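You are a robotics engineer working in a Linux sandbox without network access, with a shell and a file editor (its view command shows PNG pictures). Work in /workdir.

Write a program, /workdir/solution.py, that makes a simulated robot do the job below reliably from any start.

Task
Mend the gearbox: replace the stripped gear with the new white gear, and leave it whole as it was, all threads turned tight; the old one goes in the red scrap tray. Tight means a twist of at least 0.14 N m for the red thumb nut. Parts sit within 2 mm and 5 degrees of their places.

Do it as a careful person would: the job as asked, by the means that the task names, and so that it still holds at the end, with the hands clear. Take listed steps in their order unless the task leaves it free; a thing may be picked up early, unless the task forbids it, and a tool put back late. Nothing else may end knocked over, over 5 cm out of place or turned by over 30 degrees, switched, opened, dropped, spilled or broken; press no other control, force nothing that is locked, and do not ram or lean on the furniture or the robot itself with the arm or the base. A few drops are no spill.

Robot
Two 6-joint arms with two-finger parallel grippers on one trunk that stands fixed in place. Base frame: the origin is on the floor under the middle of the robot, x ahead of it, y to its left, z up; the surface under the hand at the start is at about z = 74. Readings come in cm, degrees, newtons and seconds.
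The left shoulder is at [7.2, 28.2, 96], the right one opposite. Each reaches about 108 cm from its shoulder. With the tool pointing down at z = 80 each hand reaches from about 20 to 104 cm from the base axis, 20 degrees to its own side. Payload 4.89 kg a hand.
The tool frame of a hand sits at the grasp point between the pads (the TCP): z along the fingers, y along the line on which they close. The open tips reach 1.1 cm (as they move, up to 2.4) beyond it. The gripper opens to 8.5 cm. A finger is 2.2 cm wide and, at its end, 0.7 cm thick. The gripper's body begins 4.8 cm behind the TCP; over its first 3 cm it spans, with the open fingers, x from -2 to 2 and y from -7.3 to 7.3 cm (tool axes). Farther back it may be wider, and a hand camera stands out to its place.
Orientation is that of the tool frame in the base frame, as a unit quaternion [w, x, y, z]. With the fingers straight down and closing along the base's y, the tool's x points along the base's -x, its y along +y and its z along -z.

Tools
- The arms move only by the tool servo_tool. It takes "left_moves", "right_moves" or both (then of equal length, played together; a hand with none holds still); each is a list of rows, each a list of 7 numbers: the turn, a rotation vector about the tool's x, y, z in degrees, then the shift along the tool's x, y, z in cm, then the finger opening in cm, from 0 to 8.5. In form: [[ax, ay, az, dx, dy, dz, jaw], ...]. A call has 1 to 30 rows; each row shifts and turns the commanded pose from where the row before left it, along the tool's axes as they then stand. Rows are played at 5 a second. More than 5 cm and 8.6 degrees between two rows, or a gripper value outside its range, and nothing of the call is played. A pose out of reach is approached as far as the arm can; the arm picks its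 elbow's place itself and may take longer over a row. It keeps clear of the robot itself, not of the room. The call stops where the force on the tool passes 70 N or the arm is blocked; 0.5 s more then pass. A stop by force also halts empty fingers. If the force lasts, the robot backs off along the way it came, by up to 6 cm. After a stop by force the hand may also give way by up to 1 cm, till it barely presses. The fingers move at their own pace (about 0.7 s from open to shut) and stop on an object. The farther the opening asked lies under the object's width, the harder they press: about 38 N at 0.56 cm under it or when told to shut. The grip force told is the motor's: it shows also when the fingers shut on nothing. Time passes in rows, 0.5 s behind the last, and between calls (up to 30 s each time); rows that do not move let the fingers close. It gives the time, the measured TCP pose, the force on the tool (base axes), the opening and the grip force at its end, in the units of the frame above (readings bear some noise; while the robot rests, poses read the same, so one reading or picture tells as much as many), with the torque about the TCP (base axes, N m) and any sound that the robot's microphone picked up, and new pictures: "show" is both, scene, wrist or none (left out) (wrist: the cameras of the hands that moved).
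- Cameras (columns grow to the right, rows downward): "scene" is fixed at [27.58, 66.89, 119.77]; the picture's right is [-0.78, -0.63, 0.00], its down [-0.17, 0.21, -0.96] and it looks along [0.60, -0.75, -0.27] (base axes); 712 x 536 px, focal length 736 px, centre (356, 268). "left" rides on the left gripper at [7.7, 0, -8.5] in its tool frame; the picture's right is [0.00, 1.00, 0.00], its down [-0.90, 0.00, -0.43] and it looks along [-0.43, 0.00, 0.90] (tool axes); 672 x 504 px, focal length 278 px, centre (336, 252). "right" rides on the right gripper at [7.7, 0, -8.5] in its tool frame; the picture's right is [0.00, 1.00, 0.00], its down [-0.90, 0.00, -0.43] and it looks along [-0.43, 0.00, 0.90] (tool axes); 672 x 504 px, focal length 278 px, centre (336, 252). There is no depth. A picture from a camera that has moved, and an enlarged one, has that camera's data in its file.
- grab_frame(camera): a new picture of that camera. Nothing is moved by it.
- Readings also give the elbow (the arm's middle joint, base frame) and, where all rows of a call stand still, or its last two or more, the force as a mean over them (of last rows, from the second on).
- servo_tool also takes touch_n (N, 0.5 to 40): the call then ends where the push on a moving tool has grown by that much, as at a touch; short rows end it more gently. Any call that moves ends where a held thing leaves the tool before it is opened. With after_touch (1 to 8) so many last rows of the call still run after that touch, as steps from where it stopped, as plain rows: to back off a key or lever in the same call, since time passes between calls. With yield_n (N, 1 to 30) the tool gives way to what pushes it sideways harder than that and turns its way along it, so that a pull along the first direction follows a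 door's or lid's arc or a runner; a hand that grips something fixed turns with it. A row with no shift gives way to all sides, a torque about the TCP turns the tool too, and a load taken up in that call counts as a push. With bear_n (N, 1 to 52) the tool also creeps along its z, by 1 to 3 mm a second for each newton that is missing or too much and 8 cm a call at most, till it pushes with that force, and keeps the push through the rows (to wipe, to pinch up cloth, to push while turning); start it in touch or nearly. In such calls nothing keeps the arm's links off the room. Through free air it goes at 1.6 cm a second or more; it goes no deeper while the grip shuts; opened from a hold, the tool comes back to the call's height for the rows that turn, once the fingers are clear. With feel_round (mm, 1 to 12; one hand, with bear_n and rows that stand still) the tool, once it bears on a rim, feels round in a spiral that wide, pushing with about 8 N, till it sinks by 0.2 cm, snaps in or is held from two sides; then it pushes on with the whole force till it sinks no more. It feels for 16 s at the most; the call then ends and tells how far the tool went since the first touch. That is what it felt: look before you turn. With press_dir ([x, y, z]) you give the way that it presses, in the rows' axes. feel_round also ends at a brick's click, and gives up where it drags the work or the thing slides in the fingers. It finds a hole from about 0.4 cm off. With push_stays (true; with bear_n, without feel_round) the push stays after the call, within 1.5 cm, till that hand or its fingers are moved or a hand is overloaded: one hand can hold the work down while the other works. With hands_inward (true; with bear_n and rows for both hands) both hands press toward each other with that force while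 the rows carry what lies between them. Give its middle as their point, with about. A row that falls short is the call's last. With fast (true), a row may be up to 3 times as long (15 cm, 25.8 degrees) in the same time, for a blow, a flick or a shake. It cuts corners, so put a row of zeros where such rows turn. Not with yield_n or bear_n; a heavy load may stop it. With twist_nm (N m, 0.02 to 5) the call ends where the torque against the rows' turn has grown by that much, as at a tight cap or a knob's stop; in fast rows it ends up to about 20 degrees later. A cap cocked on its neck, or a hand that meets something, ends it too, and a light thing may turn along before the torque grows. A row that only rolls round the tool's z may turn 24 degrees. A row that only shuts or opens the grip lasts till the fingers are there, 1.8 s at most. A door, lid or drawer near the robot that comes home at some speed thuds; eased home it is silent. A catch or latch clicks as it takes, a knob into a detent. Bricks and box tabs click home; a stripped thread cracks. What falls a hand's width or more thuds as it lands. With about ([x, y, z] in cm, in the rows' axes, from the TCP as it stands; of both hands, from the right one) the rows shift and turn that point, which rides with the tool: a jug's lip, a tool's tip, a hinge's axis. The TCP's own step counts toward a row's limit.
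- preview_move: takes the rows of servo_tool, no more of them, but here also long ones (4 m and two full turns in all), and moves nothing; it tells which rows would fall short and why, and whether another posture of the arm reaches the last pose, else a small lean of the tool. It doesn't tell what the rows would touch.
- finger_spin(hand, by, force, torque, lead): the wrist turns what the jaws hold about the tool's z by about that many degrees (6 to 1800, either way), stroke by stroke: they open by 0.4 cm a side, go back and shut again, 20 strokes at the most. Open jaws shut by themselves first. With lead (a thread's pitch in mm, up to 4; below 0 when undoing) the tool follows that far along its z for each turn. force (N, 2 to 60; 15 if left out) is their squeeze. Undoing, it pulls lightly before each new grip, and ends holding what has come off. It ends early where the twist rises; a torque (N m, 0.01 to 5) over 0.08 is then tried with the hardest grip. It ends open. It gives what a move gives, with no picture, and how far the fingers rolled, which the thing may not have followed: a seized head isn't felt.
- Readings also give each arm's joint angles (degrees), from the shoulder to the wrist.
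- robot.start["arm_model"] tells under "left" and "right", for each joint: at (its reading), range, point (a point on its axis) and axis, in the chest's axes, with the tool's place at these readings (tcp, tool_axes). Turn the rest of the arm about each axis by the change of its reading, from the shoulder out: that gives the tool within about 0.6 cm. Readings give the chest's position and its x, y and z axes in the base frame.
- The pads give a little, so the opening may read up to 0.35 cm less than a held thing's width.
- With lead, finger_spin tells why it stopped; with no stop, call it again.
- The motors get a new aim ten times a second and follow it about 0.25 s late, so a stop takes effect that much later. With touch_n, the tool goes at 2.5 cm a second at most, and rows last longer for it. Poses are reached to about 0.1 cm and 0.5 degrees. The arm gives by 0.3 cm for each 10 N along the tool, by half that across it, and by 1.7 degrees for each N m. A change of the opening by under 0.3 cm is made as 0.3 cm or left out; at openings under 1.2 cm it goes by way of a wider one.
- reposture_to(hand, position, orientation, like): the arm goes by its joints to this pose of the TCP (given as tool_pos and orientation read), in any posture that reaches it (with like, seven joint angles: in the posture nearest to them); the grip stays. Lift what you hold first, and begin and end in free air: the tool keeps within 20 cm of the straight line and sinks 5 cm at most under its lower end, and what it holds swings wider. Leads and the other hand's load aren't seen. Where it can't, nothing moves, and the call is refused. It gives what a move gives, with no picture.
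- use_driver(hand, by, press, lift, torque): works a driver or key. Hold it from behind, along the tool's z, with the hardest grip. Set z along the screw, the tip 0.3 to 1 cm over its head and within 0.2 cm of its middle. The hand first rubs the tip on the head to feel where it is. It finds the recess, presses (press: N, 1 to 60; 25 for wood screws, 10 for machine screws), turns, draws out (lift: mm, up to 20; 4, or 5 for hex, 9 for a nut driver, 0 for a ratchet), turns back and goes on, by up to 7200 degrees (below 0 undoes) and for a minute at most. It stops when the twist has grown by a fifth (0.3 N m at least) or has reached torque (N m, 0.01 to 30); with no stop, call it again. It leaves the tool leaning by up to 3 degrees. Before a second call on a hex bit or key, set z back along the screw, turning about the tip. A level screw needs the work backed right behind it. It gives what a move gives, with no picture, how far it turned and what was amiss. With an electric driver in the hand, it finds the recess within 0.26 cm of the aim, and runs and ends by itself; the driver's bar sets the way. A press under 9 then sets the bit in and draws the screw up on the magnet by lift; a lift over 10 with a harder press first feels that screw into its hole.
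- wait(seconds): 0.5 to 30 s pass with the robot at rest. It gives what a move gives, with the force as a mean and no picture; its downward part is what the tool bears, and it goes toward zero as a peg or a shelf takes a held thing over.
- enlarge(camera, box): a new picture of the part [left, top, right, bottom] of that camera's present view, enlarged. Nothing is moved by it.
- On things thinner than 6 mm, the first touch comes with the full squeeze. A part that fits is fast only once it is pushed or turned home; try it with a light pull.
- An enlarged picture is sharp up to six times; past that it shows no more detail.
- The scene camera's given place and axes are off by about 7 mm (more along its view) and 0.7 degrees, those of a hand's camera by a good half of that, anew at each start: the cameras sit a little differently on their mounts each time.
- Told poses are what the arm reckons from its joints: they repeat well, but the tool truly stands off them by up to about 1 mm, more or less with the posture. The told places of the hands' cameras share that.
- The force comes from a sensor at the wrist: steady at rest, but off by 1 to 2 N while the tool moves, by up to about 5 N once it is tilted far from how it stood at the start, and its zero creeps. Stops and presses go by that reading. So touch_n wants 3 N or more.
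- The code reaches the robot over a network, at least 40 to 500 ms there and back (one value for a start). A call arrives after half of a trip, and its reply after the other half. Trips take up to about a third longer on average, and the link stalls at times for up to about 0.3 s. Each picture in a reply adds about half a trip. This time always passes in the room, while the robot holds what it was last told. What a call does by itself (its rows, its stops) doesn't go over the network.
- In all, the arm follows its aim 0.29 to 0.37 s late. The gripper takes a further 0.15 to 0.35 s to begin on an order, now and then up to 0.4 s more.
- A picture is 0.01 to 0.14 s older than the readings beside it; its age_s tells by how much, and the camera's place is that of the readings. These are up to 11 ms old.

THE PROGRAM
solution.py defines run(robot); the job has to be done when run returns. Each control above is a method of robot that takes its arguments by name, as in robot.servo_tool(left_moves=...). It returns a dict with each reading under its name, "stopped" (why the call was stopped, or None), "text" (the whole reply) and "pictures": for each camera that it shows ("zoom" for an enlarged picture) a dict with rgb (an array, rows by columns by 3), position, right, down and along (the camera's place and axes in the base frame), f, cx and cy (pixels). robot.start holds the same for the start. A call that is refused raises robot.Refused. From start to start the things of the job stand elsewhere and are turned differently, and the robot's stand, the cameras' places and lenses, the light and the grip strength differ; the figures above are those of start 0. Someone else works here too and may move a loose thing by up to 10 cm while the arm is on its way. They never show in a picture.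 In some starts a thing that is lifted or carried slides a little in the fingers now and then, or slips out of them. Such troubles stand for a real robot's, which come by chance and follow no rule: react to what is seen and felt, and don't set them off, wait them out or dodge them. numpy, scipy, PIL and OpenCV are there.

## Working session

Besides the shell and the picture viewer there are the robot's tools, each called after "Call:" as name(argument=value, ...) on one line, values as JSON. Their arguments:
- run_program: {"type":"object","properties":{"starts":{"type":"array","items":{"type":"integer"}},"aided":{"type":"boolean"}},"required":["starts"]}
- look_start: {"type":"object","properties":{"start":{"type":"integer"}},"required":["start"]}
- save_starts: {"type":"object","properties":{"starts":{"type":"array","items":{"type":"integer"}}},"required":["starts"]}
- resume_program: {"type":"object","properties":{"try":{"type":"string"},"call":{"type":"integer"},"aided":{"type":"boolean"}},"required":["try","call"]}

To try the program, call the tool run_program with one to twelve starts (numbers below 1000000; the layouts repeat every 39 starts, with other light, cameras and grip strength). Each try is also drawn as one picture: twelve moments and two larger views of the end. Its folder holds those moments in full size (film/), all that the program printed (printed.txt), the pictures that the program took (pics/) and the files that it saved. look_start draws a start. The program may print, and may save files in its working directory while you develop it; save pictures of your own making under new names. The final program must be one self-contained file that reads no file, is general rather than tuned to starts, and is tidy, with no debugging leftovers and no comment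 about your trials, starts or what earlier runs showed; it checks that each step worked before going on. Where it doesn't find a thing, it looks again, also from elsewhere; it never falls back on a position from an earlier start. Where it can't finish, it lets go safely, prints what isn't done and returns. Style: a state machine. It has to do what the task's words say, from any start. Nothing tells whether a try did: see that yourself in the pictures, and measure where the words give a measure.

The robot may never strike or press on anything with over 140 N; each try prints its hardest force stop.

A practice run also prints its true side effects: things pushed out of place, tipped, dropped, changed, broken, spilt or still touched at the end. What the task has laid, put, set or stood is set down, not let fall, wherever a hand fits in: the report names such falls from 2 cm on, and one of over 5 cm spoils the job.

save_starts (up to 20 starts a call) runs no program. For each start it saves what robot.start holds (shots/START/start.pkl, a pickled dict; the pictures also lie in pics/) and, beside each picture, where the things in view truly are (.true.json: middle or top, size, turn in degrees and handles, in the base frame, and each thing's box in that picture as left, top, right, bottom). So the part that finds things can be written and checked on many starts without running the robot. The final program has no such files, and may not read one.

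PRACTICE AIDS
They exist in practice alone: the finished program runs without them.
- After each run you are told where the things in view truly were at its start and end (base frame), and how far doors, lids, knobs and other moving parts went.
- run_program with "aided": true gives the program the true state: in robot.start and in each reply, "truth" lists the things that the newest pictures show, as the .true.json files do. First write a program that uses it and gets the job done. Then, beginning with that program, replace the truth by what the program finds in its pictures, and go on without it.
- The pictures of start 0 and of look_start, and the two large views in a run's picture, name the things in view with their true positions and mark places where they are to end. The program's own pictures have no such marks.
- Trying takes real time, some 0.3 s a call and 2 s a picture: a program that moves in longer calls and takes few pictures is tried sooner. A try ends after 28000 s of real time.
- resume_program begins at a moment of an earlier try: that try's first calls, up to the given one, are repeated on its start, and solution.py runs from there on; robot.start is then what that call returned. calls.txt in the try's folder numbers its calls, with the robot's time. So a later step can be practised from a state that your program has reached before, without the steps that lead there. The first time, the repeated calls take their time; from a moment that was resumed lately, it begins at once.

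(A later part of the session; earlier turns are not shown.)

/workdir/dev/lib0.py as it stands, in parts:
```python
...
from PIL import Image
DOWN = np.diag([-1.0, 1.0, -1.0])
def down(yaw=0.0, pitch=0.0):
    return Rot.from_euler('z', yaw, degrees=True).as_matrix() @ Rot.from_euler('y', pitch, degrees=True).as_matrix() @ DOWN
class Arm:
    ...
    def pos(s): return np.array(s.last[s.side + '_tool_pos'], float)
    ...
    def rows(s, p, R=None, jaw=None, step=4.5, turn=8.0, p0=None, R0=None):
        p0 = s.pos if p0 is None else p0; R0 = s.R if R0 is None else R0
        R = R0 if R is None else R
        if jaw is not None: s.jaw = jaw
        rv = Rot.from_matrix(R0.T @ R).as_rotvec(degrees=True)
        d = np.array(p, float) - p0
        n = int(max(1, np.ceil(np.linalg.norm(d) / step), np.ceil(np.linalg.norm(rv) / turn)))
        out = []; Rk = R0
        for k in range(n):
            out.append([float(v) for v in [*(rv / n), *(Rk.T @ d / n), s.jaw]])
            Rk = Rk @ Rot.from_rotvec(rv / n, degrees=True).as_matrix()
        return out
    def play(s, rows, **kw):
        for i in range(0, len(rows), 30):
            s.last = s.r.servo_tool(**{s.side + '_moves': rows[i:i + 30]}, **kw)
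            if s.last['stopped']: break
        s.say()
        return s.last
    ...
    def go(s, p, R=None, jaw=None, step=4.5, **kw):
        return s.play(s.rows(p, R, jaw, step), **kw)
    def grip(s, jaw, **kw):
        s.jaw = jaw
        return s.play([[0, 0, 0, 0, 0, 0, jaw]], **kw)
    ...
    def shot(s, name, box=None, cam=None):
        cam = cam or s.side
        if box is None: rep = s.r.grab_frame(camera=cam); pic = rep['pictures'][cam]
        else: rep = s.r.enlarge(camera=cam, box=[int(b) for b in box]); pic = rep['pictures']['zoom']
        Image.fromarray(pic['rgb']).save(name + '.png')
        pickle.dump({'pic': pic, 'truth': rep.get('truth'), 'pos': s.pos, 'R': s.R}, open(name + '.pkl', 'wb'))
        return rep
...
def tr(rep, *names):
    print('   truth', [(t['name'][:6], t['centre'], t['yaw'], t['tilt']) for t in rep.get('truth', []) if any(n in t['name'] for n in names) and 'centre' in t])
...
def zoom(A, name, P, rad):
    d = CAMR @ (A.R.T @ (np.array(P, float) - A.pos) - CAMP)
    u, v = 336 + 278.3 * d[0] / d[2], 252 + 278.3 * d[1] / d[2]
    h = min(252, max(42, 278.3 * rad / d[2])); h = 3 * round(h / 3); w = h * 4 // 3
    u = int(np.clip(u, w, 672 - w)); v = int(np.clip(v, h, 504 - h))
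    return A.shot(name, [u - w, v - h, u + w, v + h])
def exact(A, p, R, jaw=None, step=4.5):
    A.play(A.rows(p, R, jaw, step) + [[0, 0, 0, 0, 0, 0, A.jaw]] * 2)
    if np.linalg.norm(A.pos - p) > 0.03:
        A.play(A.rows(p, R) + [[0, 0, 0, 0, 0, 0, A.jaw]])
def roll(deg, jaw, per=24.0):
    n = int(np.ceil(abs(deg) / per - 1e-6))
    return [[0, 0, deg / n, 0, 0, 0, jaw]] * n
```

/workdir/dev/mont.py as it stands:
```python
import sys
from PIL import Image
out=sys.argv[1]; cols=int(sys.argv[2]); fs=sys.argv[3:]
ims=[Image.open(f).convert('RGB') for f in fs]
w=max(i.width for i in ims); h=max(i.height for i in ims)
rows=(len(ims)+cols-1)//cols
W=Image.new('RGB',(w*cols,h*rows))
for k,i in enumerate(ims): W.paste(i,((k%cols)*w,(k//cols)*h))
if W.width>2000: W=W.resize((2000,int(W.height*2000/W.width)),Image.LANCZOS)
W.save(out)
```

Call:
run_program(starts=[2,9,11], aided=true)

```text
start 2: the program ran to its end; ended at 55 s after 50 calls; force stops 0; side effects: none; picture: runs/007_start2/film.png
truly, at the start (base frame, cm): gearbox cover middle [70.5, 3.9, 84.2], turned -90.0 degrees; white gear middle [66.0, -20.4, 76.0], turned -90.0 degrees; green gear middle [70.5, 3.0, 82.2], turned -90.0 degrees; yellow output gear middle [70.5, -0.3, 84.1], turned -90.0 degrees; red thumb nut middle [70.5, 12.0, 84.6], turned -90.0 degrees; red thumb nut middle [70.5, -4.2, 84.6], turned -90.0 degrees; stripped gear middle [70.5, 6.4, 81.3], turned -90.0 degrees; red scrap tray top [77.5, -17.5, 75.6], turned -90.0 degrees; red scrap tray middle [77.5, -17.5, 76.3], turned -90.0 degrees; gearbox bed middle [70.5, 3.9, 80.2], turned -90.0 degrees; red shop rag middle [69.7, -46.4, 75.9], its own corners [[67.0, -46.1, 74.1], [62.8, -42.6, 77.1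], [63.8, -48.9, 77.4], [79.9, -54.3, 74.1]], 26% lying open
truly, at the end (base frame, cm): gearbox cover middle [70.5, 3.9, 84.2], turned -90.0 degrees; white gear middle [66.0, -20.4, 76.0], turned -90.0 degrees; green gear middle [70.5, 3.0, 82.2], turned -90.0 degrees; yellow output gear middle [70.5, -0.3, 84.1], turned -90.0 degrees; red thumb nut middle [70.5, 12.0, 84.6], turned -90.0 degrees; red thumb nut middle [70.5, -4.2, 84.6], turned -90.0 degrees; stripped gear middle [70.5, 6.4, 81.3], turned -90.0 degrees; red scrap tray top [77.5, -17.5, 75.6], turned -90.0 degrees; gearbox bed middle [70.5, 3.9, 80.2], turned -90.0 degrees; gearbox board middle [77.5, 4.0, 75.1], turned -90.0 degrees; red scrap tray middle [77.5, -17.5, 76.3], turned -90.0 degrees; leaflet middle [105.5, 8.1, 87.3], turned -89.0 degrees
T0 1798071426.6163645
 r 2.8 [71.44, 3.91, 91.94] [-0.1, 0.1, -0.1] F [0.4, 0.27, -0.02] T [-0.04, -0.02, 0.01] o 8.52 0.0  
 r 7.8 [68.5, 3.9, 92.05] [0.1, -0.1, 70.0] F [0.35, 0.0, -0.15] T [-0.01, 0.02, 0.0] o 8.52 0.0  
 r 12.8 [68.53, 3.88, 91.95] [-0.1, 0.2, 140.0] F [0.2, -0.06, -0.07] T [-0.01, -0.02, 0.01] o 8.52 0.0  
 r 17.3 [68.4, 4.04, 91.98] [0.4, 0.3, -157.9] F [0.4, -0.2, 0.0] T [0.04, 0.05, 0.0] o 8.52 0.1  
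 r 20.3 [68.39, 4.21, 91.95] [0.4, 0.3, -157.9] F [0.2, -0.4, -0.1] T [0.06, 0.02, 0.0] o 8.52 0.1  
 r 23.2 [68.36, 4.27, 91.97] [0.4, 0.3, -157.9] F [0.4, -0.2, -0.1] T [0.03, 0.04, 0.01] o 8.52 0.1  
 r 26.1 [68.28, 4.36, 91.97] [0.9, 0.4, -157.8] F [0.5, -0.5, -0.4] T [0.06, 0.06, 0.0] o 8.52 0.0  
 r 29.1 [68.21, 4.45, 91.95] [1.1, 0.0, -157.4] F [0.0, -0.1, 0.2] T [0.02, 0.0, -0.01] o 8.52 0.1  
 r 31.9 [68.22, 4.43, 91.97] [1.0, 0.2, -157.5] F [0.4, -0.3, 0.2] T [0.04, 0.06, 0.0] o 8.52 0.2  
0.05 [ 0.   -0.05  0.  ] [0. 0. 0.]
0.05 [ 0.   -0.05  0.  ] [0. 0. 0.]
0.05 [ 0.07 -0.14  0.01] [0. 0. 0.]
-0.05 [-0.07  0.14 -0.01] [0. 0. 0.]
-0.05 [0.01 0.04 0.  ] [0. 0. 0.]
0.01 [ 0.   -0.01  0.  ] [0. 0. 0.]
0.01 [ 0.   -0.01  0.  ] [0. 0. 0.]
0.3 [ 0.07 -0.59  0.02] [0. 0. 0.]
0.3 [ 0.18 -0.51 -0.03] [-0.31 -0.18 -0.34]
-0.3 [-0.2   0.55  0.03] [0. 0. 0.]
2 [ 0.39 -2.8   0.02] [ 0.   -0.01 -0.58]
-2 [-0.74  3.84 -0.02] [0. 0. 0.]
2 [ 0.68 -3.85  0.01] [0. 0. 0.]
-2 [-0.73  3.86 -0.02] [0. 0. 0.]
REAL 71.62698531150818

start 9: the program ran to its end; ended at 47 s after 50 calls; force stops 0; side effects: none; picture: runs/007_start9/film.png
truly, at the start (base frame, cm): gearbox cover middle [75.5, 3.9, 84.2], turned -90.0 degrees; white gear middle [64.8, -18.0, 75.6], turned -164.0 degrees; green gear middle [75.5, 3.0, 82.2], turned -90.0 degrees; yellow output gear middle [75.5, -0.3, 84.1], turned -90.0 degrees; red thumb nut middle [75.5, 12.0, 84.6], turned -90.0 degrees; red thumb nut middle [75.5, -4.2, 84.6], turned -90.0 degrees; stripped gear middle [75.5, 6.4, 81.3], turned -90.0 degrees; red scrap tray top [82.5, -17.5, 75.6], turned -90.0 degrees; gearbox bed middle [75.5, 3.9, 80.2], turned -90.0 degrees; red scrap tray middle [82.5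, -17.5, 76.3], turned -90.0 degrees
truly, at the end (base frame, cm): gearbox cover middle [75.5, 3.9, 84.2], turned -90.0 degrees; white gear middle [64.8, -18.0, 75.6], turned -164.0 degrees; green gear middle [75.5, 3.0, 82.2], turned -90.0 degrees; yellow output gear middle [75.5, -0.3, 84.1], turned -90.0 degrees; red thumb nut middle [75.5, 12.0, 84.6], turned -90.0 degrees; red thumb nut middle [75.5, -4.2, 84.6], turned -90.0 degrees; stripped gear middle [75.5, 6.4, 81.3], turned -90.0 degrees; red scrap tray top [82.5, -17.5, 75.6], turned -90.0 degrees; gearbox bed middle [75.5, 3.9, 80.2], turned -90.0 degrees; gearbox board middle [82.5, 4.0, 75.1], turned -90.0 degrees; red scrap tray middle [82.5, -17.5, 76.3], turned -90.0 degrees; leaflet middle [111.0, 8.9, 87.3], turned -91.0 degrees
T0 1798071429.087177
 r 2.7 [76.42, 3.87, 92.01] [0.0, 0.0, -0.1] F [0.51, 0.13, -0.29] T [0.0, 0.04, 0.0] o 8.52 0.1  
 r 7.1 [73.52, 3.97, 92.02] [0.0, -0.2, 70.2] F [0.95, -0.33, -0.27] T [0.05, 0.13, 0.0] o 8.52 0.0  
 r 11.4 [73.51, 3.87, 92.04] [0.1, 0.3, 140.0] F [0.28, -0.29, -0.08] T [0.07, 0.03, 0.0] o 8.52 0.1  
 r 15.4 [73.44, 3.98, 92.01] [0.2, 0.2, -159.7] F [0.4, 0.1, -0.1] T [-0.02, 0.06, 0.0] o 8.52 0.2  
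 r 17.8 [73.4, 4.04, 91.99] [0.2, 0.2, -159.8] F [0.4, -0.2, -0.2] T [0.03, 0.05, 0.01] o 8.52 0.1  
 r 20.1 [73.39, 4.05, 92.0] [0.8, -0.1, -159.9] F [0.4, -0.1, -0.8] T [0.0, 0.03, 0.0] o 8.52 0.0  
 r 22.5 [73.31, 4.14, 91.98] [0.8, -0.1, -159.9] F [0.4, 0.0, -0.3] T [0.01, 0.04, 0.0] o 8.52 0.1  
 r 24.9 [73.35, 4.29, 91.99] [0.8, -0.1, -159.3] F [0.7, -0.6, -0.1] T [0.09, 0.08, -0.01] o 8.52 0.1  
 r 27.2 [73.35, 4.28, 91.99] [0.8, -0.1, -159.3] F [0.6, -0.6, 0.1] T [0.09, 0.07, -0.01] o 8.52 0.1  
0.05 [ 0.   -0.05  0.  ] [0. 0. 0.]
0.05 [ 0.   -0.04  0.  ] [0. 0. 0.]
0.05 [-0.01 -0.21  0.02] [0. 0. 0.]
-0.05 [-0.08  0.15  0.01] [0. 0. 0.]
-0.05 [ 0.1   0.09 -0.01] [0. 0. 0.]
0.01 [ 0.   -0.01  0.01] [0. 0. 0.]
0.01 [ 0.   -0.01  0.  ] [0. 0. 0.]
0.3 [ 0.03 -0.52  0.01] [0. 0. 0.]
0.3 [ 0.12 -0.59  0.  ] [-0.28 -0.4  -0.56]
-0.3 [-0.06  0.54 -0.01] [-0.11 -0.02 -0.  ]
2 [ 0.3  -2.87  0.02] [ 0.12  0.02 -0.36]
-2 [-0.71  3.95 -0.05] [-0.13  0.09 -0.  ]
2 [ 0.71 -3.95  0.08] [0. 0. 0.]
-2 [-0.73  3.92 -0.04] [0. 0. 0.]
REAL 66.60331964492798

start 11: the program ran to its end; ended at 59 s after 50 calls; force stops 0; side effects: none; picture: runs/007_start11/film.png
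truly, at the start (base frame, cm): gearbox cover middle [75.5, -6.1, 84.2], turned -90.0 degrees; white gear middle [66.1, -24.7, 75.9], turned -19.0 degrees; green gear middle [75.5, -7.0, 82.2], turned -90.0 degrees; yellow output gear middle [75.5, -10.3, 84.1], turned -90.0 degrees; red thumb nut middle [75.5, 2.0, 84.6], turned -90.0 degrees; red thumb nut middle [75.5, -14.2, 84.6], turned -90.0 degrees; stripped gear middle [75.5, -3.6, 81.3], turned -90.0 degrees; red scrap tray top [82.5, -27.5, 75.6], turned -90.0 degrees; gearbox bed middle [75.5, -6.1, 80.2], turned -90.0 degrees; red scrap tray middle [82.5, -27.5, 76.3], turned -90.0 degrees; gearbox board middle [82.5, -6.0, 75.1], turned -90.0 degrees
truly, at the end (base frame, cm): gearbox cover middle [75.5, -6.1, 84.2], turned -90.0 degrees; white gear middle [66.1, -24.7, 75.9], turned -19.0 degrees; green gear middle [75.5, -7.0, 82.2], turned -90.0 degrees; yellow output gear middle [75.5, -10.3, 84.1], turned -90.0 degrees; red thumb nut middle [75.5, 2.0, 84.6], turned -90.0 degrees; red thumb nut middle [75.5, -14.2, 84.6], turned -90.0 degrees; stripped gear middle [75.5, -3.6, 81.3], turned -90.0 degrees; red scrap tray top [82.5, -27.5, 75.6], turned -90.0 degrees; gearbox bed middle [75.5, -6.1, 80.2], turned -90.0 degrees; gearbox board middle [82.5, -6.0, 75.1], turned -90.0 degrees; red scrap tray middle [82.5, -27.5, 76.3], turned -90.0 degrees; leaflet middle [110.5, 0.0, 87.3], turned -90.0 degrees
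T0 1798071429.1549118
 r 2.7 [76.51, -6.06, 91.94] [0.0, 0.0, 0.0] F [0.68, 0.4, -0.41] T [0.07, 0.0, 0.03] o 8.53 0.1  
 r 7.9 [73.52, -6.09, 92.01] [0.2, -0.1, 70.0] F [0.58, 0.01, -0.47] T [-0.01, 0.13, 0.02] o 8.53 0.1  
 r 13.2 [73.52, -6.09, 92.04] [-0.0, 0.1, 139.8] F [0.2, -0.1, -0.4] T [0.03, 0.03, 0.01] o 8.53 0.0  
 r 17.9 [73.47, -6.0, 92.04] [0.6, 0.0, -166.4] F [0.0, -0.5, -0.6] T [0.08, 0.0, 0.01] o 8.53 0.1  
 r 21.4 [73.43, -5.84, 92.07] [0.6, 0.0, -166.4] F [0.0, -0.3, -0.6] T [0.06, 0.0, 0.02] o 8.53 0.1  
 r 24.7 [73.43, -5.84, 92.08] [0.6, 0.0, -166.4] F [0.2, -0.2, -0.4] T [0.05, 0.02, 0.02] o 8.53 0.0  
 r 27.9 [73.37, -5.74, 92.05] [0.9, 0.4, -166.0] F [0.1, -0.4, -0.5] T [0.07, 0.0, 0.0] o 8.53 0.0  
 r 31.2 [73.37, -5.74, 92.05] [0.8, 0.2, -166.1] F [0.1, -0.1, -0.5] T [0.03, 0.01, 0.01] o 8.53 0.1  
 r 34.4 [73.36, -5.58, 92.06] [0.8, 0.2, -166.1] F [-0.1, -0.3, -0.3] T [0.07, -0.02, 0.0] o 8.53 0.1  
0.05 [ 0.   -0.05  0.  ] [0. 0. 0.]
0.05 [-0.08 -0.14  0.  ] [0. 0. 0.]
0.05 [ 0.07 -0.11 -0.01] [0. 0. 0.]
-0.05 [-0.05  0.11  0.  ] [0. 0. 0.]
-0.05 [0.   0.05 0.  ] [0. 0. 0.]
0.01 [ 0.   -0.01  0.  ] [0. 0. 0.]
0.01 [ 0.   -0.01  0.  ] [0. 0. 0.]
0.3 [ 0.08 -0.48 -0.01] [0. 0. 0.]
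0.3 [ 0.07 -0.63  0.05] [-0.34 -0.04 -0.34]
-0.3 [-0.03  0.58 -0.05] [-0.11 -0.01 -0.  ]
2 [ 0.18 -2.86  0.03] [ 0.12  0.01 -0.45]
-2 [-0.47  3.98 -0.02] [-0.11 -0.01 -0.  ]
2 [ 0.45 -3.96  0.05] [0.11 0.01 0.  ]
-2 [-0.46  4.   -0.04] [-0.11 -0.01 -0.  ]
REAL 76.42755389213562
```

```bash
cd /workdir; grep -H -e T0 -e REAL runs/007*/printed.txt; cd runs; python3 ../dev/mont.py ../pics/a.png 4 007_start9/cR{0,1,5,8}_w.png 007_start9/cR{0,1,5,8}_a.png 007_start11/cR{0,2}_w.png 007_start2/cR{0,6}_b.png
```

```text
runs/007_start11/printed.txt:T0 1798071429.1549118
runs/007_start11/printed.txt:REAL 76.42755389213562
runs/007_start2/printed.txt:T0 1798071426.6163645
runs/007_start2/printed.txt:REAL 71.62698531150818
runs/007_start9/printed.txt:T0 1798071429.087177
runs/007_start9/printed.txt:REAL 66.60331964492798
```

View /workdir/pics/a.png

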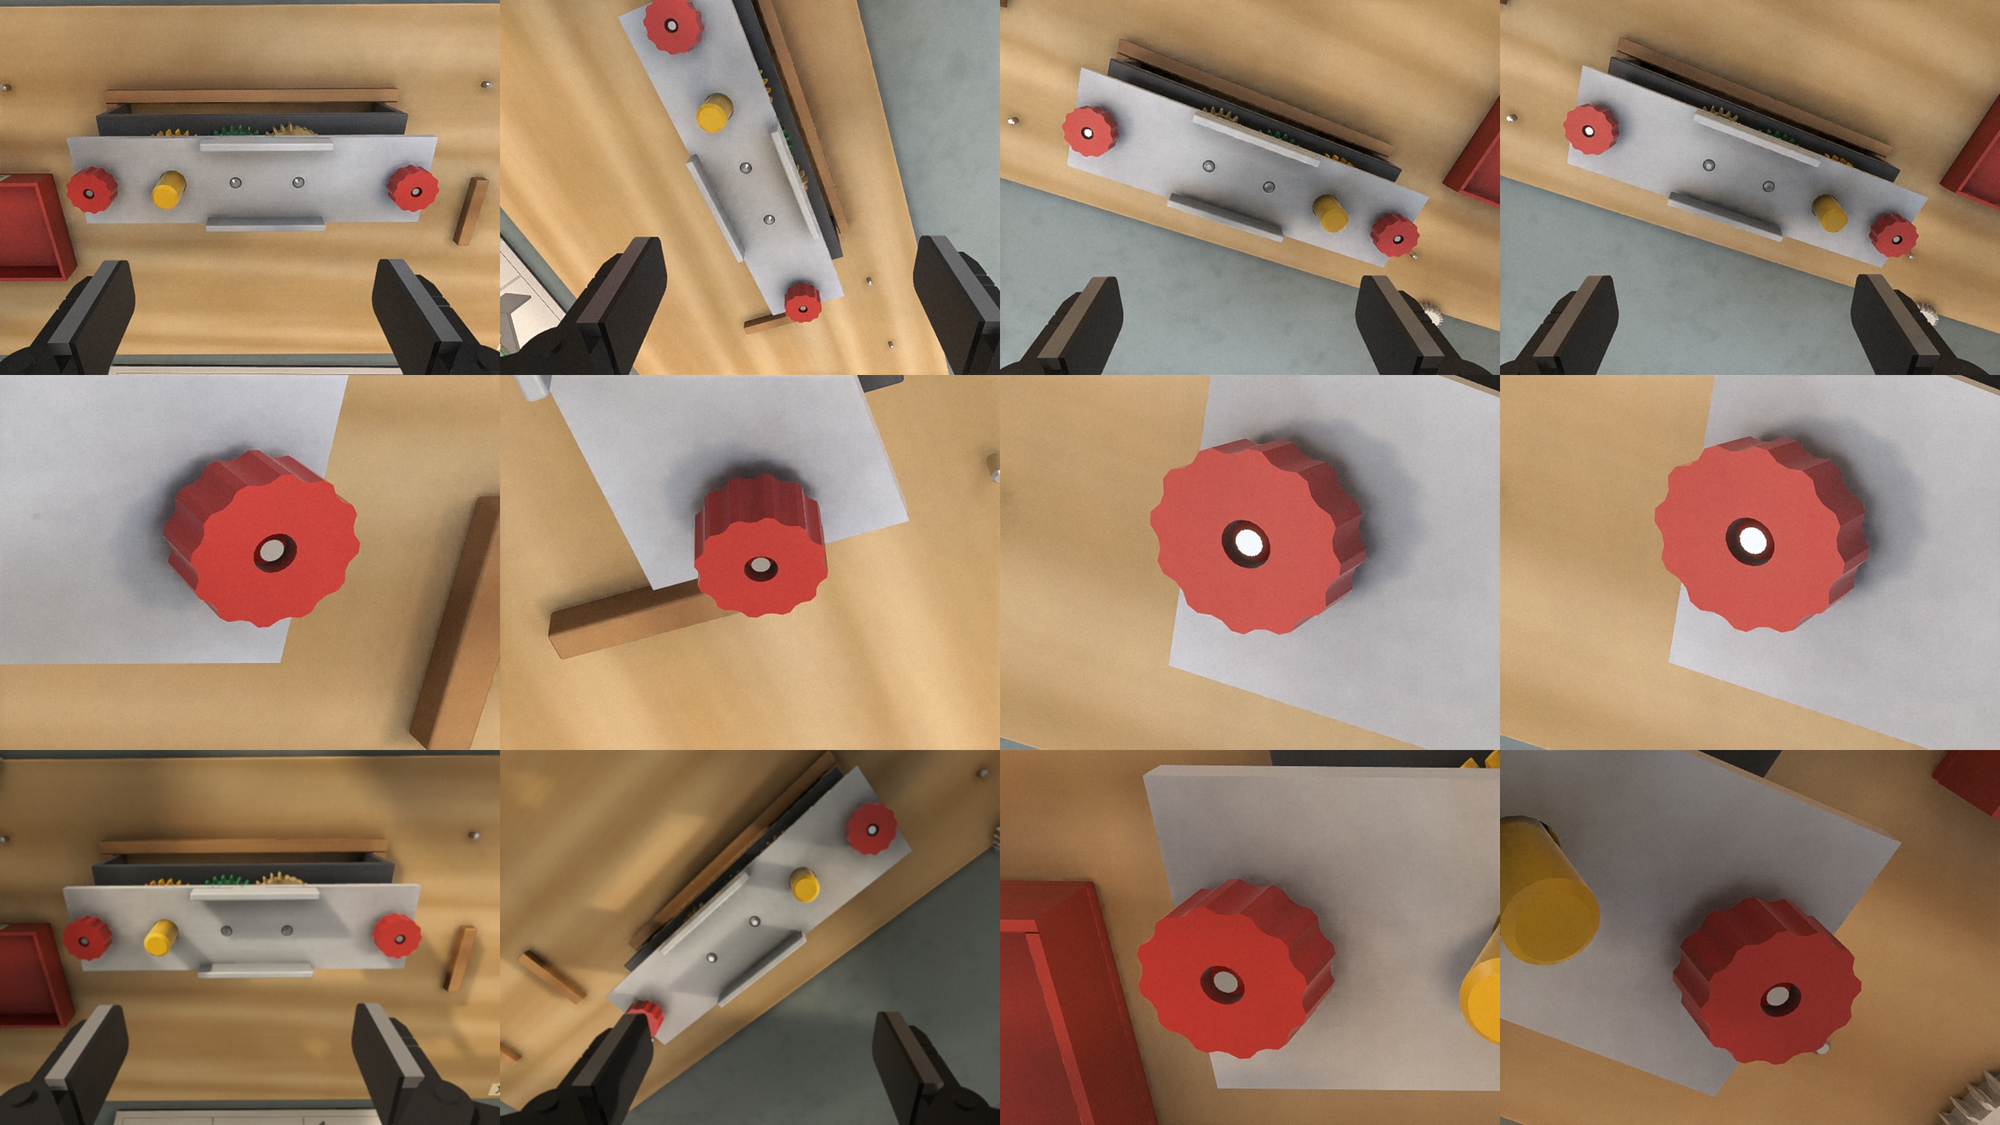

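```bash
cd /workdir; python3 - <<'E'
s=open('dev/lib0.py').read()
a=s.index("        rv = Rot.from_matrix(R0.T @ R)"); b=s.index("    def play(")
s=s[:a]+"""        e0 = Rot.from_matrix(R0 @ DOWN.T).as_euler('xyz', degrees=True); e1 = Rot.from_matrix(R @ DOWN.T).as_euler('xyz', degrees=True)
        d = np.array(p, float) - p0
        n = int(max(1, np.ceil(np.linalg.norm(d) / step), np.ceil(np.abs(e1 - e0).sum() / turn)))
        out = []; Rk = R0
        for k in range(n):
            Rn = Rot.from_euler('xyz', e0 + (e1 - e0) * (k + 1) / n, degrees=True).as_matrix() @ DOWN
            out.append([float(v) for v in [*Rot.from_matrix(Rk.T @ Rn).as_rotvec(degrees=True), *(Rk.T @ d / n), s.jaw]])
            Rk = Rn
        return out
"""+s[b:]
s=s.replace("DOWN = np.diag","""import builtins
def print(*a):
    with open('log.txt', 'a') as f: builtins.print(*a, file=f)
DOWN = np.diag""",1)
s=s.replace("> 0.03:","> 0.12:")
open('dev/lib0.py','w').write(s)
E
cat dev/lib0.py > solution.py; cat >> solution.py <<'E'
def still(j, n=2): return [[0,0,0,0,0,0,j]] * n
def views(A, tag, P, rad, z, yaws=(0, 90)):
    for y in yaws:
        exact(A, [P[0], P[1], z], down(y), jaw=8.5)
        zoom(A, f'{tag}_{y}', P, rad)
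def unscrew(L, x, y, tag):
    print('== unscrew')
    exact(L, [x, y, 90], down(-150), jaw=3.2)
    z = 86.6
    exact(L, [x, y, z], down(-150), step=1.5)
    for k in range(11):
        L.jaw = 1.2
        L.play(still(1.2, 1) + [[0,0,0,0,0,-0.15,1.2]] + roll(-300, 1.2) + still(1.2))
        if k >= 6 or k == 0:
            z0 = L.pos[2]
            L.play([[0,0,0,0,0,-0.3,1.2]] + still(1.2, 3))
            tr(zoom(L, f'u{tag}{k}', [x, y, 85.2], 2), 'nut', 'bed')
            if L.pos[2] - z0 > 0.18 and k: return
            L.play([[0,0,0,0,0,0.3,1.2]])
        L.jaw = 3.0
        L.play([[0,0,0,0,0,0,3.0], [0,0,0,0,0,0.085,3.0]] + roll(300, 3.0))
def park(A, tag, xy, yaw, dz, rad, wide):
    print('== park', tag)
    p = A.pos; Q = A.R
    A.go([p[0], p[1], 91], step=0.5)
    tr(zoom(A, tag + '_held', A.pos - [0, 0, 2], rad), 'nut', 'cover', 'gear')
    A.go([xy[0], xy[1], 91], down(yaw))
    exact(A, [xy[0], xy[1], 74 + dz + 1.0], down(yaw))
    tr(zoom(A, tag + '_held2', A.pos - [0, 0, 2], rad), 'nut', 'cover', 'gear')
    A.go(A.pos - [0, 0, 2], step=0.15, touch_n=4)
    A.grip(wide)
    A.go(A.pos + [0, 0, 4])
    views(A, tag + '_parked', [xy[0], xy[1], 75], rad, 81)
    tr(A.shot(tag + '_full'), 'nut', 'cover', 'gear')
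    A.go([xy[0], xy[1], 91], down(0))
def run(robot):
    L, R = Arm(robot, 'left'), Arm(robot, 'right')
    g = [t for t in robot.start['truth'] if t['name'] == 'gearbox cover'][0]['centre']
    X, Y = g[0], g[1]
    unscrew(L, X, Y + 8.1, 'a')
    park(L, 'nutA', [X - 16, Y + 28], 0, 2.7, 2, 3.2)
    unscrew(L, X, Y - 8.1, 'b')
    park(L, 'nutB', [X - 16, Y + 21], 0, 2.7, 2, 3.2)
    for tag, y, z, jaw, sq, xy, dz, rad in [('cover', Y, 85.8, 6.2, 3.5, [X - 25, Y + 14], 2.4, 10), ('yellow', Y - 4.2, 86.0, 2.6, 0, [X - 16, Y + 13], 3.7, 3.5), ('green', Y - 0.85, 84.7, 3.2, 1.0, [X - 16, Y + 4], 3.3, 3.5)]:
        print('== take', tag)
        exact(L, [X, y, 91], down(90), jaw=jaw)
        zoom(L, tag + '_over', [X, y, 83], rad)
        L.go([X, y, z], down(90), step=0.5, touch_n=6)
        L.play(still(sq, 3)); L.jaw = sq
        zoom(L, tag + '_gripped', [X, y, 83], rad)
        park(L, tag, xy, 90, dz, rad, jaw)
        views(L, 'after_' + tag, [X, Y, 82], 9, 90, (0,))
        views(L, 'afterz_' + tag, [X, y + (3.3 if tag != 'cover' else -4.2), 82], 4, 90, (0, 90, -90))
    L.go([60, 35, 100], down(0))
    R.last = L.last
    print('== take stripped')
    exact(R, [X, Y + 2.5, 91], down(90), jaw=3.2)
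    R.go([X, Y + 2.5, 83.8], down(90), step=0.5, touch_n=6)
    R.play(still(1.0, 3)); R.jaw = 1.0
    t = [t for t in robot.start['truth'] if t['name'] == 'red scrap tray'][0]
    t = t.get('top', t.get('centre'))
    park(R, 'stripped', t[:2], 0, 3.3 + 1.6, 3.5, 3.2)
    views(R, 'empty', [X, Y, 82], 9, 90, (0, 90, -90))
    for k, y in enumerate([-8.1, -4.2, -0.85, 2.5, 5.85, 8.1]):
        views(R, f'shaft{k}', [X, Y + y, 83], 3, 90, (0,))
    exact(R, [X - 5, Y, 86], down(0, -40)); zoom(R, 'empty_side', [X, Y, 82], 8)
    exact(R, [X - 5, Y, 92], down(0))
E
```

```text
(no output)
```

Call:
run_program(starts=[0,9], aided=true)

```text
start 0: the program ran to its end; ended at 427 s after 202 calls; force stops 0; side effects: none; picture: runs/008_start0/film.png
truly, at the start (base frame, cm): gearbox cover middle [80.5, 3.9, 84.2], turned -90.0 degrees; white gear middle [71.6, -9.6, 76.0], turned -30.0 degrees; green gear middle [80.5, 3.0, 82.2], turned -90.0 degrees; yellow output gear middle [80.5, -0.3, 84.1], turned -90.0 degrees; red thumb nut middle [80.5, 12.0, 84.6], turned -90.0 degrees; red thumb nut middle [80.5, -4.2, 84.6], turned -90.0 degrees; stripped gear middle [80.5, 6.4, 81.3], turned -90.0 degrees; red scrap tray top [87.5, -17.5, 75.6], turned -90.0 degrees; gearbox bed middle [80.5, 3.9, 80.2], turned -90.0 degrees
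truly, at the end (base frame, cm): gearbox cover middle [55.6, 17.9, 74.8], turned -90.0 degrees; white gear middle [71.6, -9.6, 76.0], turned -30.0 degrees; green gear middle [64.5, 7.8, 74.8], turned -90.0 degrees; yellow output gear middle [64.5, 16.8, 75.8], turned -91.0 degrees; red thumb nut middle [64.5, 24.9, 74.7], turned -4.0 degrees; stripped gear middle [87.5, -17.4, 76.4], turned 180.0 degrees; red scrap tray top [87.5, -17.5, 75.6], turned -90.0 degrees; gearbox bed middle [80.5, 3.9, 80.2], turned -90.0 degrees; gearbox board middle [87.5, 4.0, 75.1], turned -90.0 degrees; red scrap tray middle [87.5, -17.5, 76.3], turned -90.0 degrees; leaflet middle [115.9, 8.3, 87.3], turned -90.0 degrees

start 9: the program ran to its end; ended at 420 s after 197 calls; force stops 3, the hardest at 98 N; side effects: gb bed was pushed out of place; picture: runs/008_start9/film.png
truly, at the start (base frame, cm): gearbox cover middle [75.5, 3.9, 84.2], turned -90.0 degrees; white gear middle [64.8, -18.0, 75.6], turned -164.0 degrees; green gear middle [75.5, 3.0, 82.2], turned -90.0 degrees; yellow output gear middle [75.5, -0.3, 84.1], turned -90.0 degrees; red thumb nut middle [75.5, 12.0, 84.6], turned -90.0 degrees; red thumb nut middle [75.5, -4.2, 84.6], turned -90.0 degrees; stripped gear middle [75.5, 6.4, 81.3], turned -90.0 degrees; red scrap tray top [82.5, -17.5, 75.6], turned -90.0 degrees; gearbox bed middle [75.5, 3.9, 80.2], turned -90.0 degrees; red scrap tray middle [82.5, -17.5, 76.3], turned -90.0 degrees
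truly, at the end (base frame, cm): gearbox cover middle [52.7, 21.7, 83.0], turned -119.0 degrees; white gear middle [64.8, -18.0, 75.6], turned -164.0 degrees; green gear middle [52.3, 20.9, 81.0], turned -123.0 degrees; yellow output gear middle [50.7, 18.0, 82.9], turned -119.0 degrees; red thumb nut middle [56.7, 28.8, 83.9], turned -174.0 degrees; red thumb nut middle [48.8, 14.6, 83.4], turned 6.0 degrees; stripped gear middle [54.0, 23.8, 80.1], turned -117.0 degrees; red scrap tray top [82.5, -17.5, 75.6], turned -90.0 degrees; gearbox board middle [82.5, 4.0, 75.1], turned -90.0 degrees; gearbox bed middle [52.8, 21.7, 79.0], turned -119.0 degrees; red scrap tray middle [82.5, -17.5, 76.3], turned -90.0 degrees; leaflet middle [111.0, 8.9, 87.3], turned -91.0 degrees
```

```bash
cd /workdir; sed -n '1,32p' runs/008_start9/log.txt | cut -c1-175; echo; sed -n '15,40p' runs/008_start0/log.txt | cut -c1-150
```

```text
== unscrew
 l 4.9 [75.49, 12.01, 90.08] [-0.0, -0.1, -149.9] F [0.17, -0.08, -0.1] T [-0.02, 0.03, 0.03] o 3.24 0.0  
 l 6.7 [75.52, 11.98, 86.6] [-0.0, -0.1, -149.8] F [0.09, -0.04, 0.21] T [0.01, 0.0, 0.01] o 3.24 0.0  
 l 11.2 [75.53, 11.98, 86.68] [-0.5, 0.1, 149.9] F [-0.02, 0.0, -2.93] T [0.01, 0.01, 0.01] o 2.0 43.9  
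 l 12.8 [75.54, 11.92, 86.87] [-0.3, 0.2, 149.9] F [0.21, -2.07, -6.5] T [-0.01, 0.11, -0.03] o 2.0 44.0  
   truth [('red th', [75.5, 12.0, 84.8], -148.0, 1), ('red th', [75.5, -4.2, 84.6], -90.0, 1), ('gearbo', [75.5, 3.9, 80.3], -90.0, 1)]
 l 14.3 [75.53, 11.94, 86.82] [-0.4, 0.2, 149.9] F [0.2, -2.5, -2.2] T [0.08, 0.04, 0.0] o 2.0 43.7  
 l 18.4 [75.49, 11.97, 86.66] [0.1, -0.0, -150.2] F [0.1, 0.1, -0.4] T [0.0, 0.04, 0.02] o 2.96 0.1  
 l 23.4 [75.51, 12.04, 86.78] [0.0, 0.0, 149.9] F [-0.22, 0.06, -2.68] T [0.04, 0.06, 0.0] o 2.08 34.9  
 l 27.8 [75.55, 12.01, 86.78] [0.1, 0.2, -150.1] F [0.6, 0.3, -0.4] T [-0.03, 0.09, 0.02] o 2.96 0.0  
 l 32.4 [75.54, 12.01, 86.84] [-0.4, 0.1, 150.0] F [0.0, 0.1, 0.09] T [0.09, 0.06, 0.0] o 2.0 43.5  
 l 36.6 [75.53, 11.97, 86.8] [-0.1, -0.1, -150.2] F [0.2, 0.4, -0.3] T [-0.05, 0.04, 0.01] o 3.0 0.1  
 l 41.3 [75.49, 12.02, 86.88] [-0.4, -0.1, 149.9] F [-0.05, -0.35, -2.24] T [0.0, 0.09, 0.01] o 1.96 43.9  
 l 45.6 [75.53, 12.02, 86.85] [0.0, 0.0, -150.3] F [0.0, -0.5, 0.0] T [0.09, 0.02, 0.03] o 3.04 0.1  
 l 50.3 [75.53, 12.02, 86.96] [0.0, 0.0, 150.0] F [0.18, 0.04, -2.82] T [0.01, 0.0, 0.03] o 2.08 43.9  
 l 54.5 [75.53, 11.99, 86.87] [-0.1, 0.0, -150.2] F [-0.1, -0.1, 0.0] T [0.01, -0.01, -0.01] o 3.04 0.1  
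 l 59.1 [75.57, 12.01, 86.99] [-0.2, 0.2, 150.1] F [-0.12, 0.34, -3.23] T [0.0, -0.02, 0.0] o 2.04 43.9  
 l 63.2 [75.52, 12.02, 86.98] [-0.1, 0.1, -150.2] F [0.3, -0.2, 0.1] T [0.04, 0.07, 0.01] o 3.0 0.1  
 l 68.0 [75.53, 12.02, 87.04] [-0.2, -0.1, 150.0] F [-0.14, -0.03, -3.12] T [-0.06, 0.05, -0.01] o 1.92 43.7  
 l 69.6 [75.52, 11.96, 87.25] [-0.4, -0.2, 150.0] F [0.3, -1.46, -5.98] T [0.18, 0.08, -0.01] o 1.92 44.3  
   truth [('red th', [75.5, 12.0, 85.3], -143.0, 0), ('red th', [75.5, -4.2, 84.7], -90.0, 0), ('gearbo', [75.5, 3.9, 80.4], -90.0, 0)]
== park nutA
 l 72.3 [75.51, 12.0, 91.19] [-0.2, 0.3, 150.0] F [0.5, 0.0, -0.6] T [0.01, 0.09, -0.01] o 1.2 0.0 stopped in row 8 (left hand): the held thing left the tool; the commanded po
   truth [('gearbo', [75.3, 5.5, 84.2], -88.0, 0), ('white ', [64.8, -18.0, 75.6], -164.0, 17), ('green ', [75.3, 4.7, 82.2], -89.0, 0), ('yellow', [75.4, 1.3, 84.1], -90.0, 0
 l 77.3 [59.57, 31.92, 91.02] [0.1, 0.1, -0.1] F [0.3, -0.4, 0.0] T [0.05, 0.05, -0.01] o 1.2 0.1  
 l 79.1 [59.49, 31.83, 77.65] [0.0, 0.0, 0.0] F [0.64, -0.07, -0.23] T [0.02, 0.06, 0.03] o 1.2 0.0  
   truth [('gearbo', [75.3, 5.5, 84.2], -88.0, 0), ('white ', [64.8, -18.0, 75.6], -164.0, 17), ('green ', [75.3, 4.7, 82.2], -89.0, 0), ('yellow', [75.4, 1.3, 84.1], -90.0, 0
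 l 82.4 [59.49, 31.82, 76.45] [0.0, 0.0, 0.0] F [-0.2, 0.0, 0.6] T [0.01, 0.0, 0.0] o 1.2 0.1 stopped in row 11 (left hand): the force on the tool changed by as much as was as
 l 84.0 [59.49, 31.82, 76.45] [0.0, 0.0, 0.0] F [0.05, -0.09, 0.18] T [0.05, 0.02, -0.01] o 3.2 0.2  
 l 85.0 [59.52, 31.88, 80.47] [0.0, -0.1, 0.0] F [-0.3, 0.3, -0.8] T [-0.03, -0.03, 0.01] o 3.2 0.1  
 l 86.9 [59.45, 31.87, 80.99] [0.0, 0.0, 0.0] F [0.12, 0.3, -0.56] T [-0.02, 0.02, 0.0] o 8.48 0.0  
 l 91.0 [59.46, 31.86, 81.0] [0.2, 0.0, 90.0] F [-0.18, 0.26, -0.48] T [-0.04, -0.01, -0.03] o 8.48 0.1  

 l 49.8 [80.53, 11.98, 86.9] [-0.0, 0.1, 149.9] F [0.51, -0.76, -3.01] T [0.01, -0.01, -0.02] o 2.07 38.5  
 l 54.0 [80.52, 12.08, 86.92] [0.2, -0.3, -150.2] F [0.0, 0.0, 0.1] T [-0.01, 0.0, 0.01] o 2.96 0.1  
 l 58.6 [80.5, 11.98, 87.01] [0.5, 0.0, 150.1] F [0.67, -0.54, -1.09] T [-0.1, 0.12, -0.01] o 1.99 37.6  
 l 62.8 [80.52, 11.98, 86.93] [0.0, -0.4, -150.0] F [0.2, 0.0, 0.0] T [-0.01, 0.03, 0.02] o 3.0 0.1  
 l 67.3 [80.5, 12.02, 87.06] [-0.3, -0.1, 149.8] F [-0.12, -0.52, -3.0] T [0.05, 0.0, 0.0] o 1.99 38.1  
 l 68.9 [80.52, 11.96, 87.24] [-0.1, -0.3, 149.7] F [0.12, -1.89, -6.48] T [0.08, 0.0, -0.02] o 1.99 38.2  
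   truth [('red th', [80.5, 12.0, 85.3], -149.0, 0), ('red th', [80.5, -4.2, 84.7], -90.0, 0), ('gearbo', [80.5, 3.9, 80.4], -90.0, 0)]
 l 70.2 [80.51, 12.0, 87.17] [-0.2, -0.1, 149.7] F [0.3, -2.8, -0.9] T [0.05, -0.06, -0.02] o 1.99 37.8  
 l 74.3 [80.52, 12.06, 87.02] [0.2, -0.3, -150.0] F [0.0, -0.1, 0.2] T [0.02, -0.01, 0.02] o 2.96 0.0  
 l 78.9 [80.5, 11.99, 87.19] [0.1, 0.3, 150.0] F [0.79, -0.81, -0.36] T [0.04, -0.02, 0.01] o 2.07 30.1  
 l 80.5 [80.5, 12.01, 87.47] [0.1, 0.3, 150.0] F [1.2, -1.04, -0.69] T [-0.01, 0.04, -0.01] o 2.07 30.2  
   truth [('red th', [80.4, 12.1, 85.5], 152.0, 0), ('red th', [80.5, -4.2, 84.6], -90.0, 0), ('gearbo', [80.5, 3.9, 80.2], -90.0, 0)]
== park nutA
 l 83.2 [80.46, 12.02, 90.95] [-0.0, 0.1, 150.0] F [0.0, 0.1, -0.6] T [0.01, 0.0, -0.04] o 2.07 30.3  
   truth [('gearbo', [80.5, 3.9, 84.2], -90.0, 0), ('white ', [71.6, -9.6, 76.0], -30.0, 0), ('green ', [80.5, 3.1, 82.2], -90.0, 0), ('yellow', [80.5
 l 88.2 [64.51, 31.95, 90.92] [0.0, 0.3, 0.1] F [0.4, -0.3, -0.3] T [0.04, 0.03, 0.0] o 2.07 30.2  
 l 90.0 [64.56, 31.84, 77.74] [-0.2, -0.2, 0.1] F [0.57, -0.1, 0.07] T [0.01, 0.0, 0.02] o 2.07 29.7  
   truth [('gearbo', [80.5, 3.9, 84.2], -90.0, 0), ('white ', [71.6, -9.6, 76.0], -30.0, 0), ('green ', [80.5, 3.1, 82.2], -90.0, 0), ('yellow', [80.5
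 l 92.9 [64.6, 31.83, 76.67] [-0.2, -0.2, 0.1] F [0.0, -0.1, 1.2] T [0.01, 0.0, 0.03] o 2.07 29.8 stopped in row 10 (left hand): the force on the tool
 l 94.3 [64.6, 31.83, 76.67] [-0.2, -0.2, 0.1] F [-0.06, -0.21, 0.44] T [0.05, -0.04, 0.04] o 3.16 0.0  
 l 95.3 [64.58, 31.82, 80.64] [-0.2, -0.2, 0.1] F [0.2, -0.4, -0.5] T [0.04, 0.05, -0.01] o 3.16 0.2  
 l 97.3 [64.48, 31.88, 81.0] [0.2, 0.1, 0.0] F [0.21, -0.33, -0.3] T [0.01, 0.03, -0.02] o 8.46 0.2  
 l 101.2 [64.5, 31.87, 81.01] [-0.1, 0.1, 89.7] F [0.01, -0.02, -0.3] T [0.04, 0.01, -0.01] o 8.46 0.1  
   truth [('gearbo', [80.5, 3.9, 84.2], -90.0, 0), ('white ', [71.6, -9.6, 76.0], -30.0, 0), ('green ', [80.5, 3.1, 82.2], -90.0, 0), ('yellow', [80.5
 l 105.0 [64.51, 31.9, 91.01] [-0.1, -0.1, 0.5] F [0.3, 0.4, -1.0] T [-0.07, 0.04, -0.02] o 8.46 0.1  
== unscrew
```

```bash
cd /workdir/runs/008_start0; python3 ../../dev/mont.py ../../pics/a.png 3 nutA_held.png cover_held.png yellow_held.png green_held.png stripped_held.png after_cover_0.png empty_0.png empty_side.png shaft3_0.png; grep -A8 -e '== take' -e '== park [cygs]' log.txt | grep -v truth | cut -c1-130 | awk 'NR<40'
```

```text
== take cover
 l 214.4 [80.5, 3.97, 90.86] [0.3, -0.2, 90.0] F [-0.03, -0.06, 0.12] T [-0.04, -0.02, -0.01] o 6.24 0.1  
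 l 215.6 [80.58, 3.87, 91.05] [-0.4, 0.1, 90.0] F [0.0, 0.1, -0.2] T [-0.04, 0.03, 0.0] o 6.24 0.1  
 l 218.9 [80.5, 3.87, 85.75] [0.1, -0.1, 90.0] F [0.3, -0.5, 0.0] T [0.06, 0.06, 0.03] o 6.24 0.0  
 l 220.7 [80.49, 3.87, 85.76] [0.1, -0.1, 90.0] F [0.29, -0.52, 0.47] T [0.07, 0.05, 0.03] o 4.8 37.3  
== park cover
 l 223.9 [80.46, 3.87, 91.0] [0.1, -0.1, 90.0] F [0.3, -0.2, -1.6] T [0.02, 0.04, -0.03] o 4.8 37.8  
 l 226.4 [55.47, 17.78, 91.06] [0.1, -0.1, 90.0] F [0.2, -0.3, -0.9] T [0.06, 0.04, 0.01] o 4.8 38.3  
 l 228.4 [55.51, 17.95, 77.42] [0.1, -0.1, 90.0] F [0.59, -0.45, -0.91] T [0.0, 0.0, -0.01] o 4.8 37.5  
 l 231.5 [55.54, 17.93, 76.38] [0.1, -0.1, 90.0] F [0.3, -0.6, 0.1] T [0.06, 0.03, 0.02] o 4.8 37.7 stopped in row 11 (left hand):
 l 232.9 [55.54, 17.93, 76.38] [0.1, -0.1, 90.0] F [0.12, -0.33, 0.39] T [0.07, 0.01, 0.02] o 6.24 0.0  
 l 233.9 [55.5, 17.95, 80.39] [0.0, 0.0, 90.0] F [0.2, -0.1, -0.7] T [0.01, 0.04, -0.02] o 6.24 0.0  
--
== take yellow
 l 265.5 [80.45, -0.27, 90.92] [0.1, 0.1, 89.8] F [0.01, 0.07, -0.68] T [-0.02, -0.01, -0.02] o 2.57 0.0  
 l 268.6 [80.59, -0.3, 86.02] [0.1, 0.1, 89.8] F [-0.3, -0.3, 0.2] T [0.04, -0.01, -0.01] o 2.57 0.1  
 l 270.6 [80.56, -0.28, 86.03] [0.1, 0.1, 89.8] F [-0.79, -0.11, 0.35] T [0.04, 0.06, -0.01] o 1.36 37.7  
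== park yellow
 l 273.7 [80.6, -0.24, 91.03] [0.1, 0.1, 89.8] F [-0.3, -0.1, -0.7] T [0.01, -0.04, -0.01] o 1.36 37.2  
 l 276.0 [64.43, 16.79, 91.0] [0.2, -0.0, 90.2] F [0.3, -0.2, -0.2] T [0.02, 0.05, 0.01] o 1.36 37.7  
 l 277.8 [64.57, 16.98, 78.8] [-0.2, -0.1, 90.2] F [0.55, 0.07, -0.44] T [-0.04, 0.01, -0.01] o 1.36 37.9  
 l 278.9 [64.5, 16.9, 78.69] [-0.2, -0.1, 89.7] F [0.1, 0.5, 0.3] T [-0.08, 0.0, -0.02] o 1.36 37.3  
 l 281.8 [64.51, 16.89, 77.71] [-0.2, -0.0, 89.7] F [0.4, -0.1, 1.0] T [-0.03, 0.02, 0.02] o 1.36 38.0 stopped in row 10 (left han
 l 283.2 [64.5, 16.88, 77.71] [-0.2, -0.0, 89.7] F [0.25, -0.05, 0.48] T [-0.02, 0.02, 0.02] o 2.65 0.1  
--
== take green
 l 315.6 [80.52, 2.98, 90.93] [0.1, 0.2, 90.0] F [0.29, 0.46, -0.55] T [-0.09, 0.06, -0.02] o 3.2 0.0  
 l 319.3 [80.5, 3.13, 84.76] [0.1, 0.2, 90.0] F [-0.2, 0.2, 0.0] T [-0.04, -0.03, 0.0] o 3.2 0.1  
 l 321.2 [80.49, 3.12, 84.76] [0.1, 0.2, 90.0] F [-0.05, 0.22, 0.16] T [-0.06, 0.03, 0.0] o 2.03 35.0  
== park green
 l 324.9 [80.49, 3.11, 90.97] [0.1, 0.2, 90.0] F [-0.1, 0.5, -0.9] T [-0.07, 0.01, -0.02] o 2.03 35.3  
 l 326.8 [64.56, 7.94, 91.0] [-0.2, -0.1, 90.0] F [0.3, -0.3, -0.4] T [0.06, 0.03, 0.01] o 2.03 35.6  
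 l 328.6 [64.39, 7.91, 78.31] [0.1, -0.2, 90.0] F [0.56, 0.31, -1.13] T [-0.04, 0.03, 0.02] o 2.03 35.3  
 l 331.6 [64.44, 7.88, 77.38] [0.1, -0.2, 90.0] F [0.3, 0.2, 0.8] T [-0.07, 0.0, -0.01] o 2.03 35.8 stopped in row 10 (left hand):
 l 332.9 [64.44, 7.88, 77.38] [0.1, -0.2, 90.0] F [-0.01, 0.25, 0.17] T [-0.06, -0.01, -0.01] o 3.24 0.1  
 l 333.9 [64.39, 7.91, 81.34] [0.1, -0.2, 90.0] F [-0.1, 0.1, -1.0] T [-0.01, 0.0, -0.01] o 3.24 0.1  
--
== take stripped
 r 365.8 [80.46, 6.37, 91.0] [0.2, 0.1, 89.8] F [-0.12, 0.69, 1.2] T [-0.05, -0.03, -0.01] o 3.24 0.1  
```

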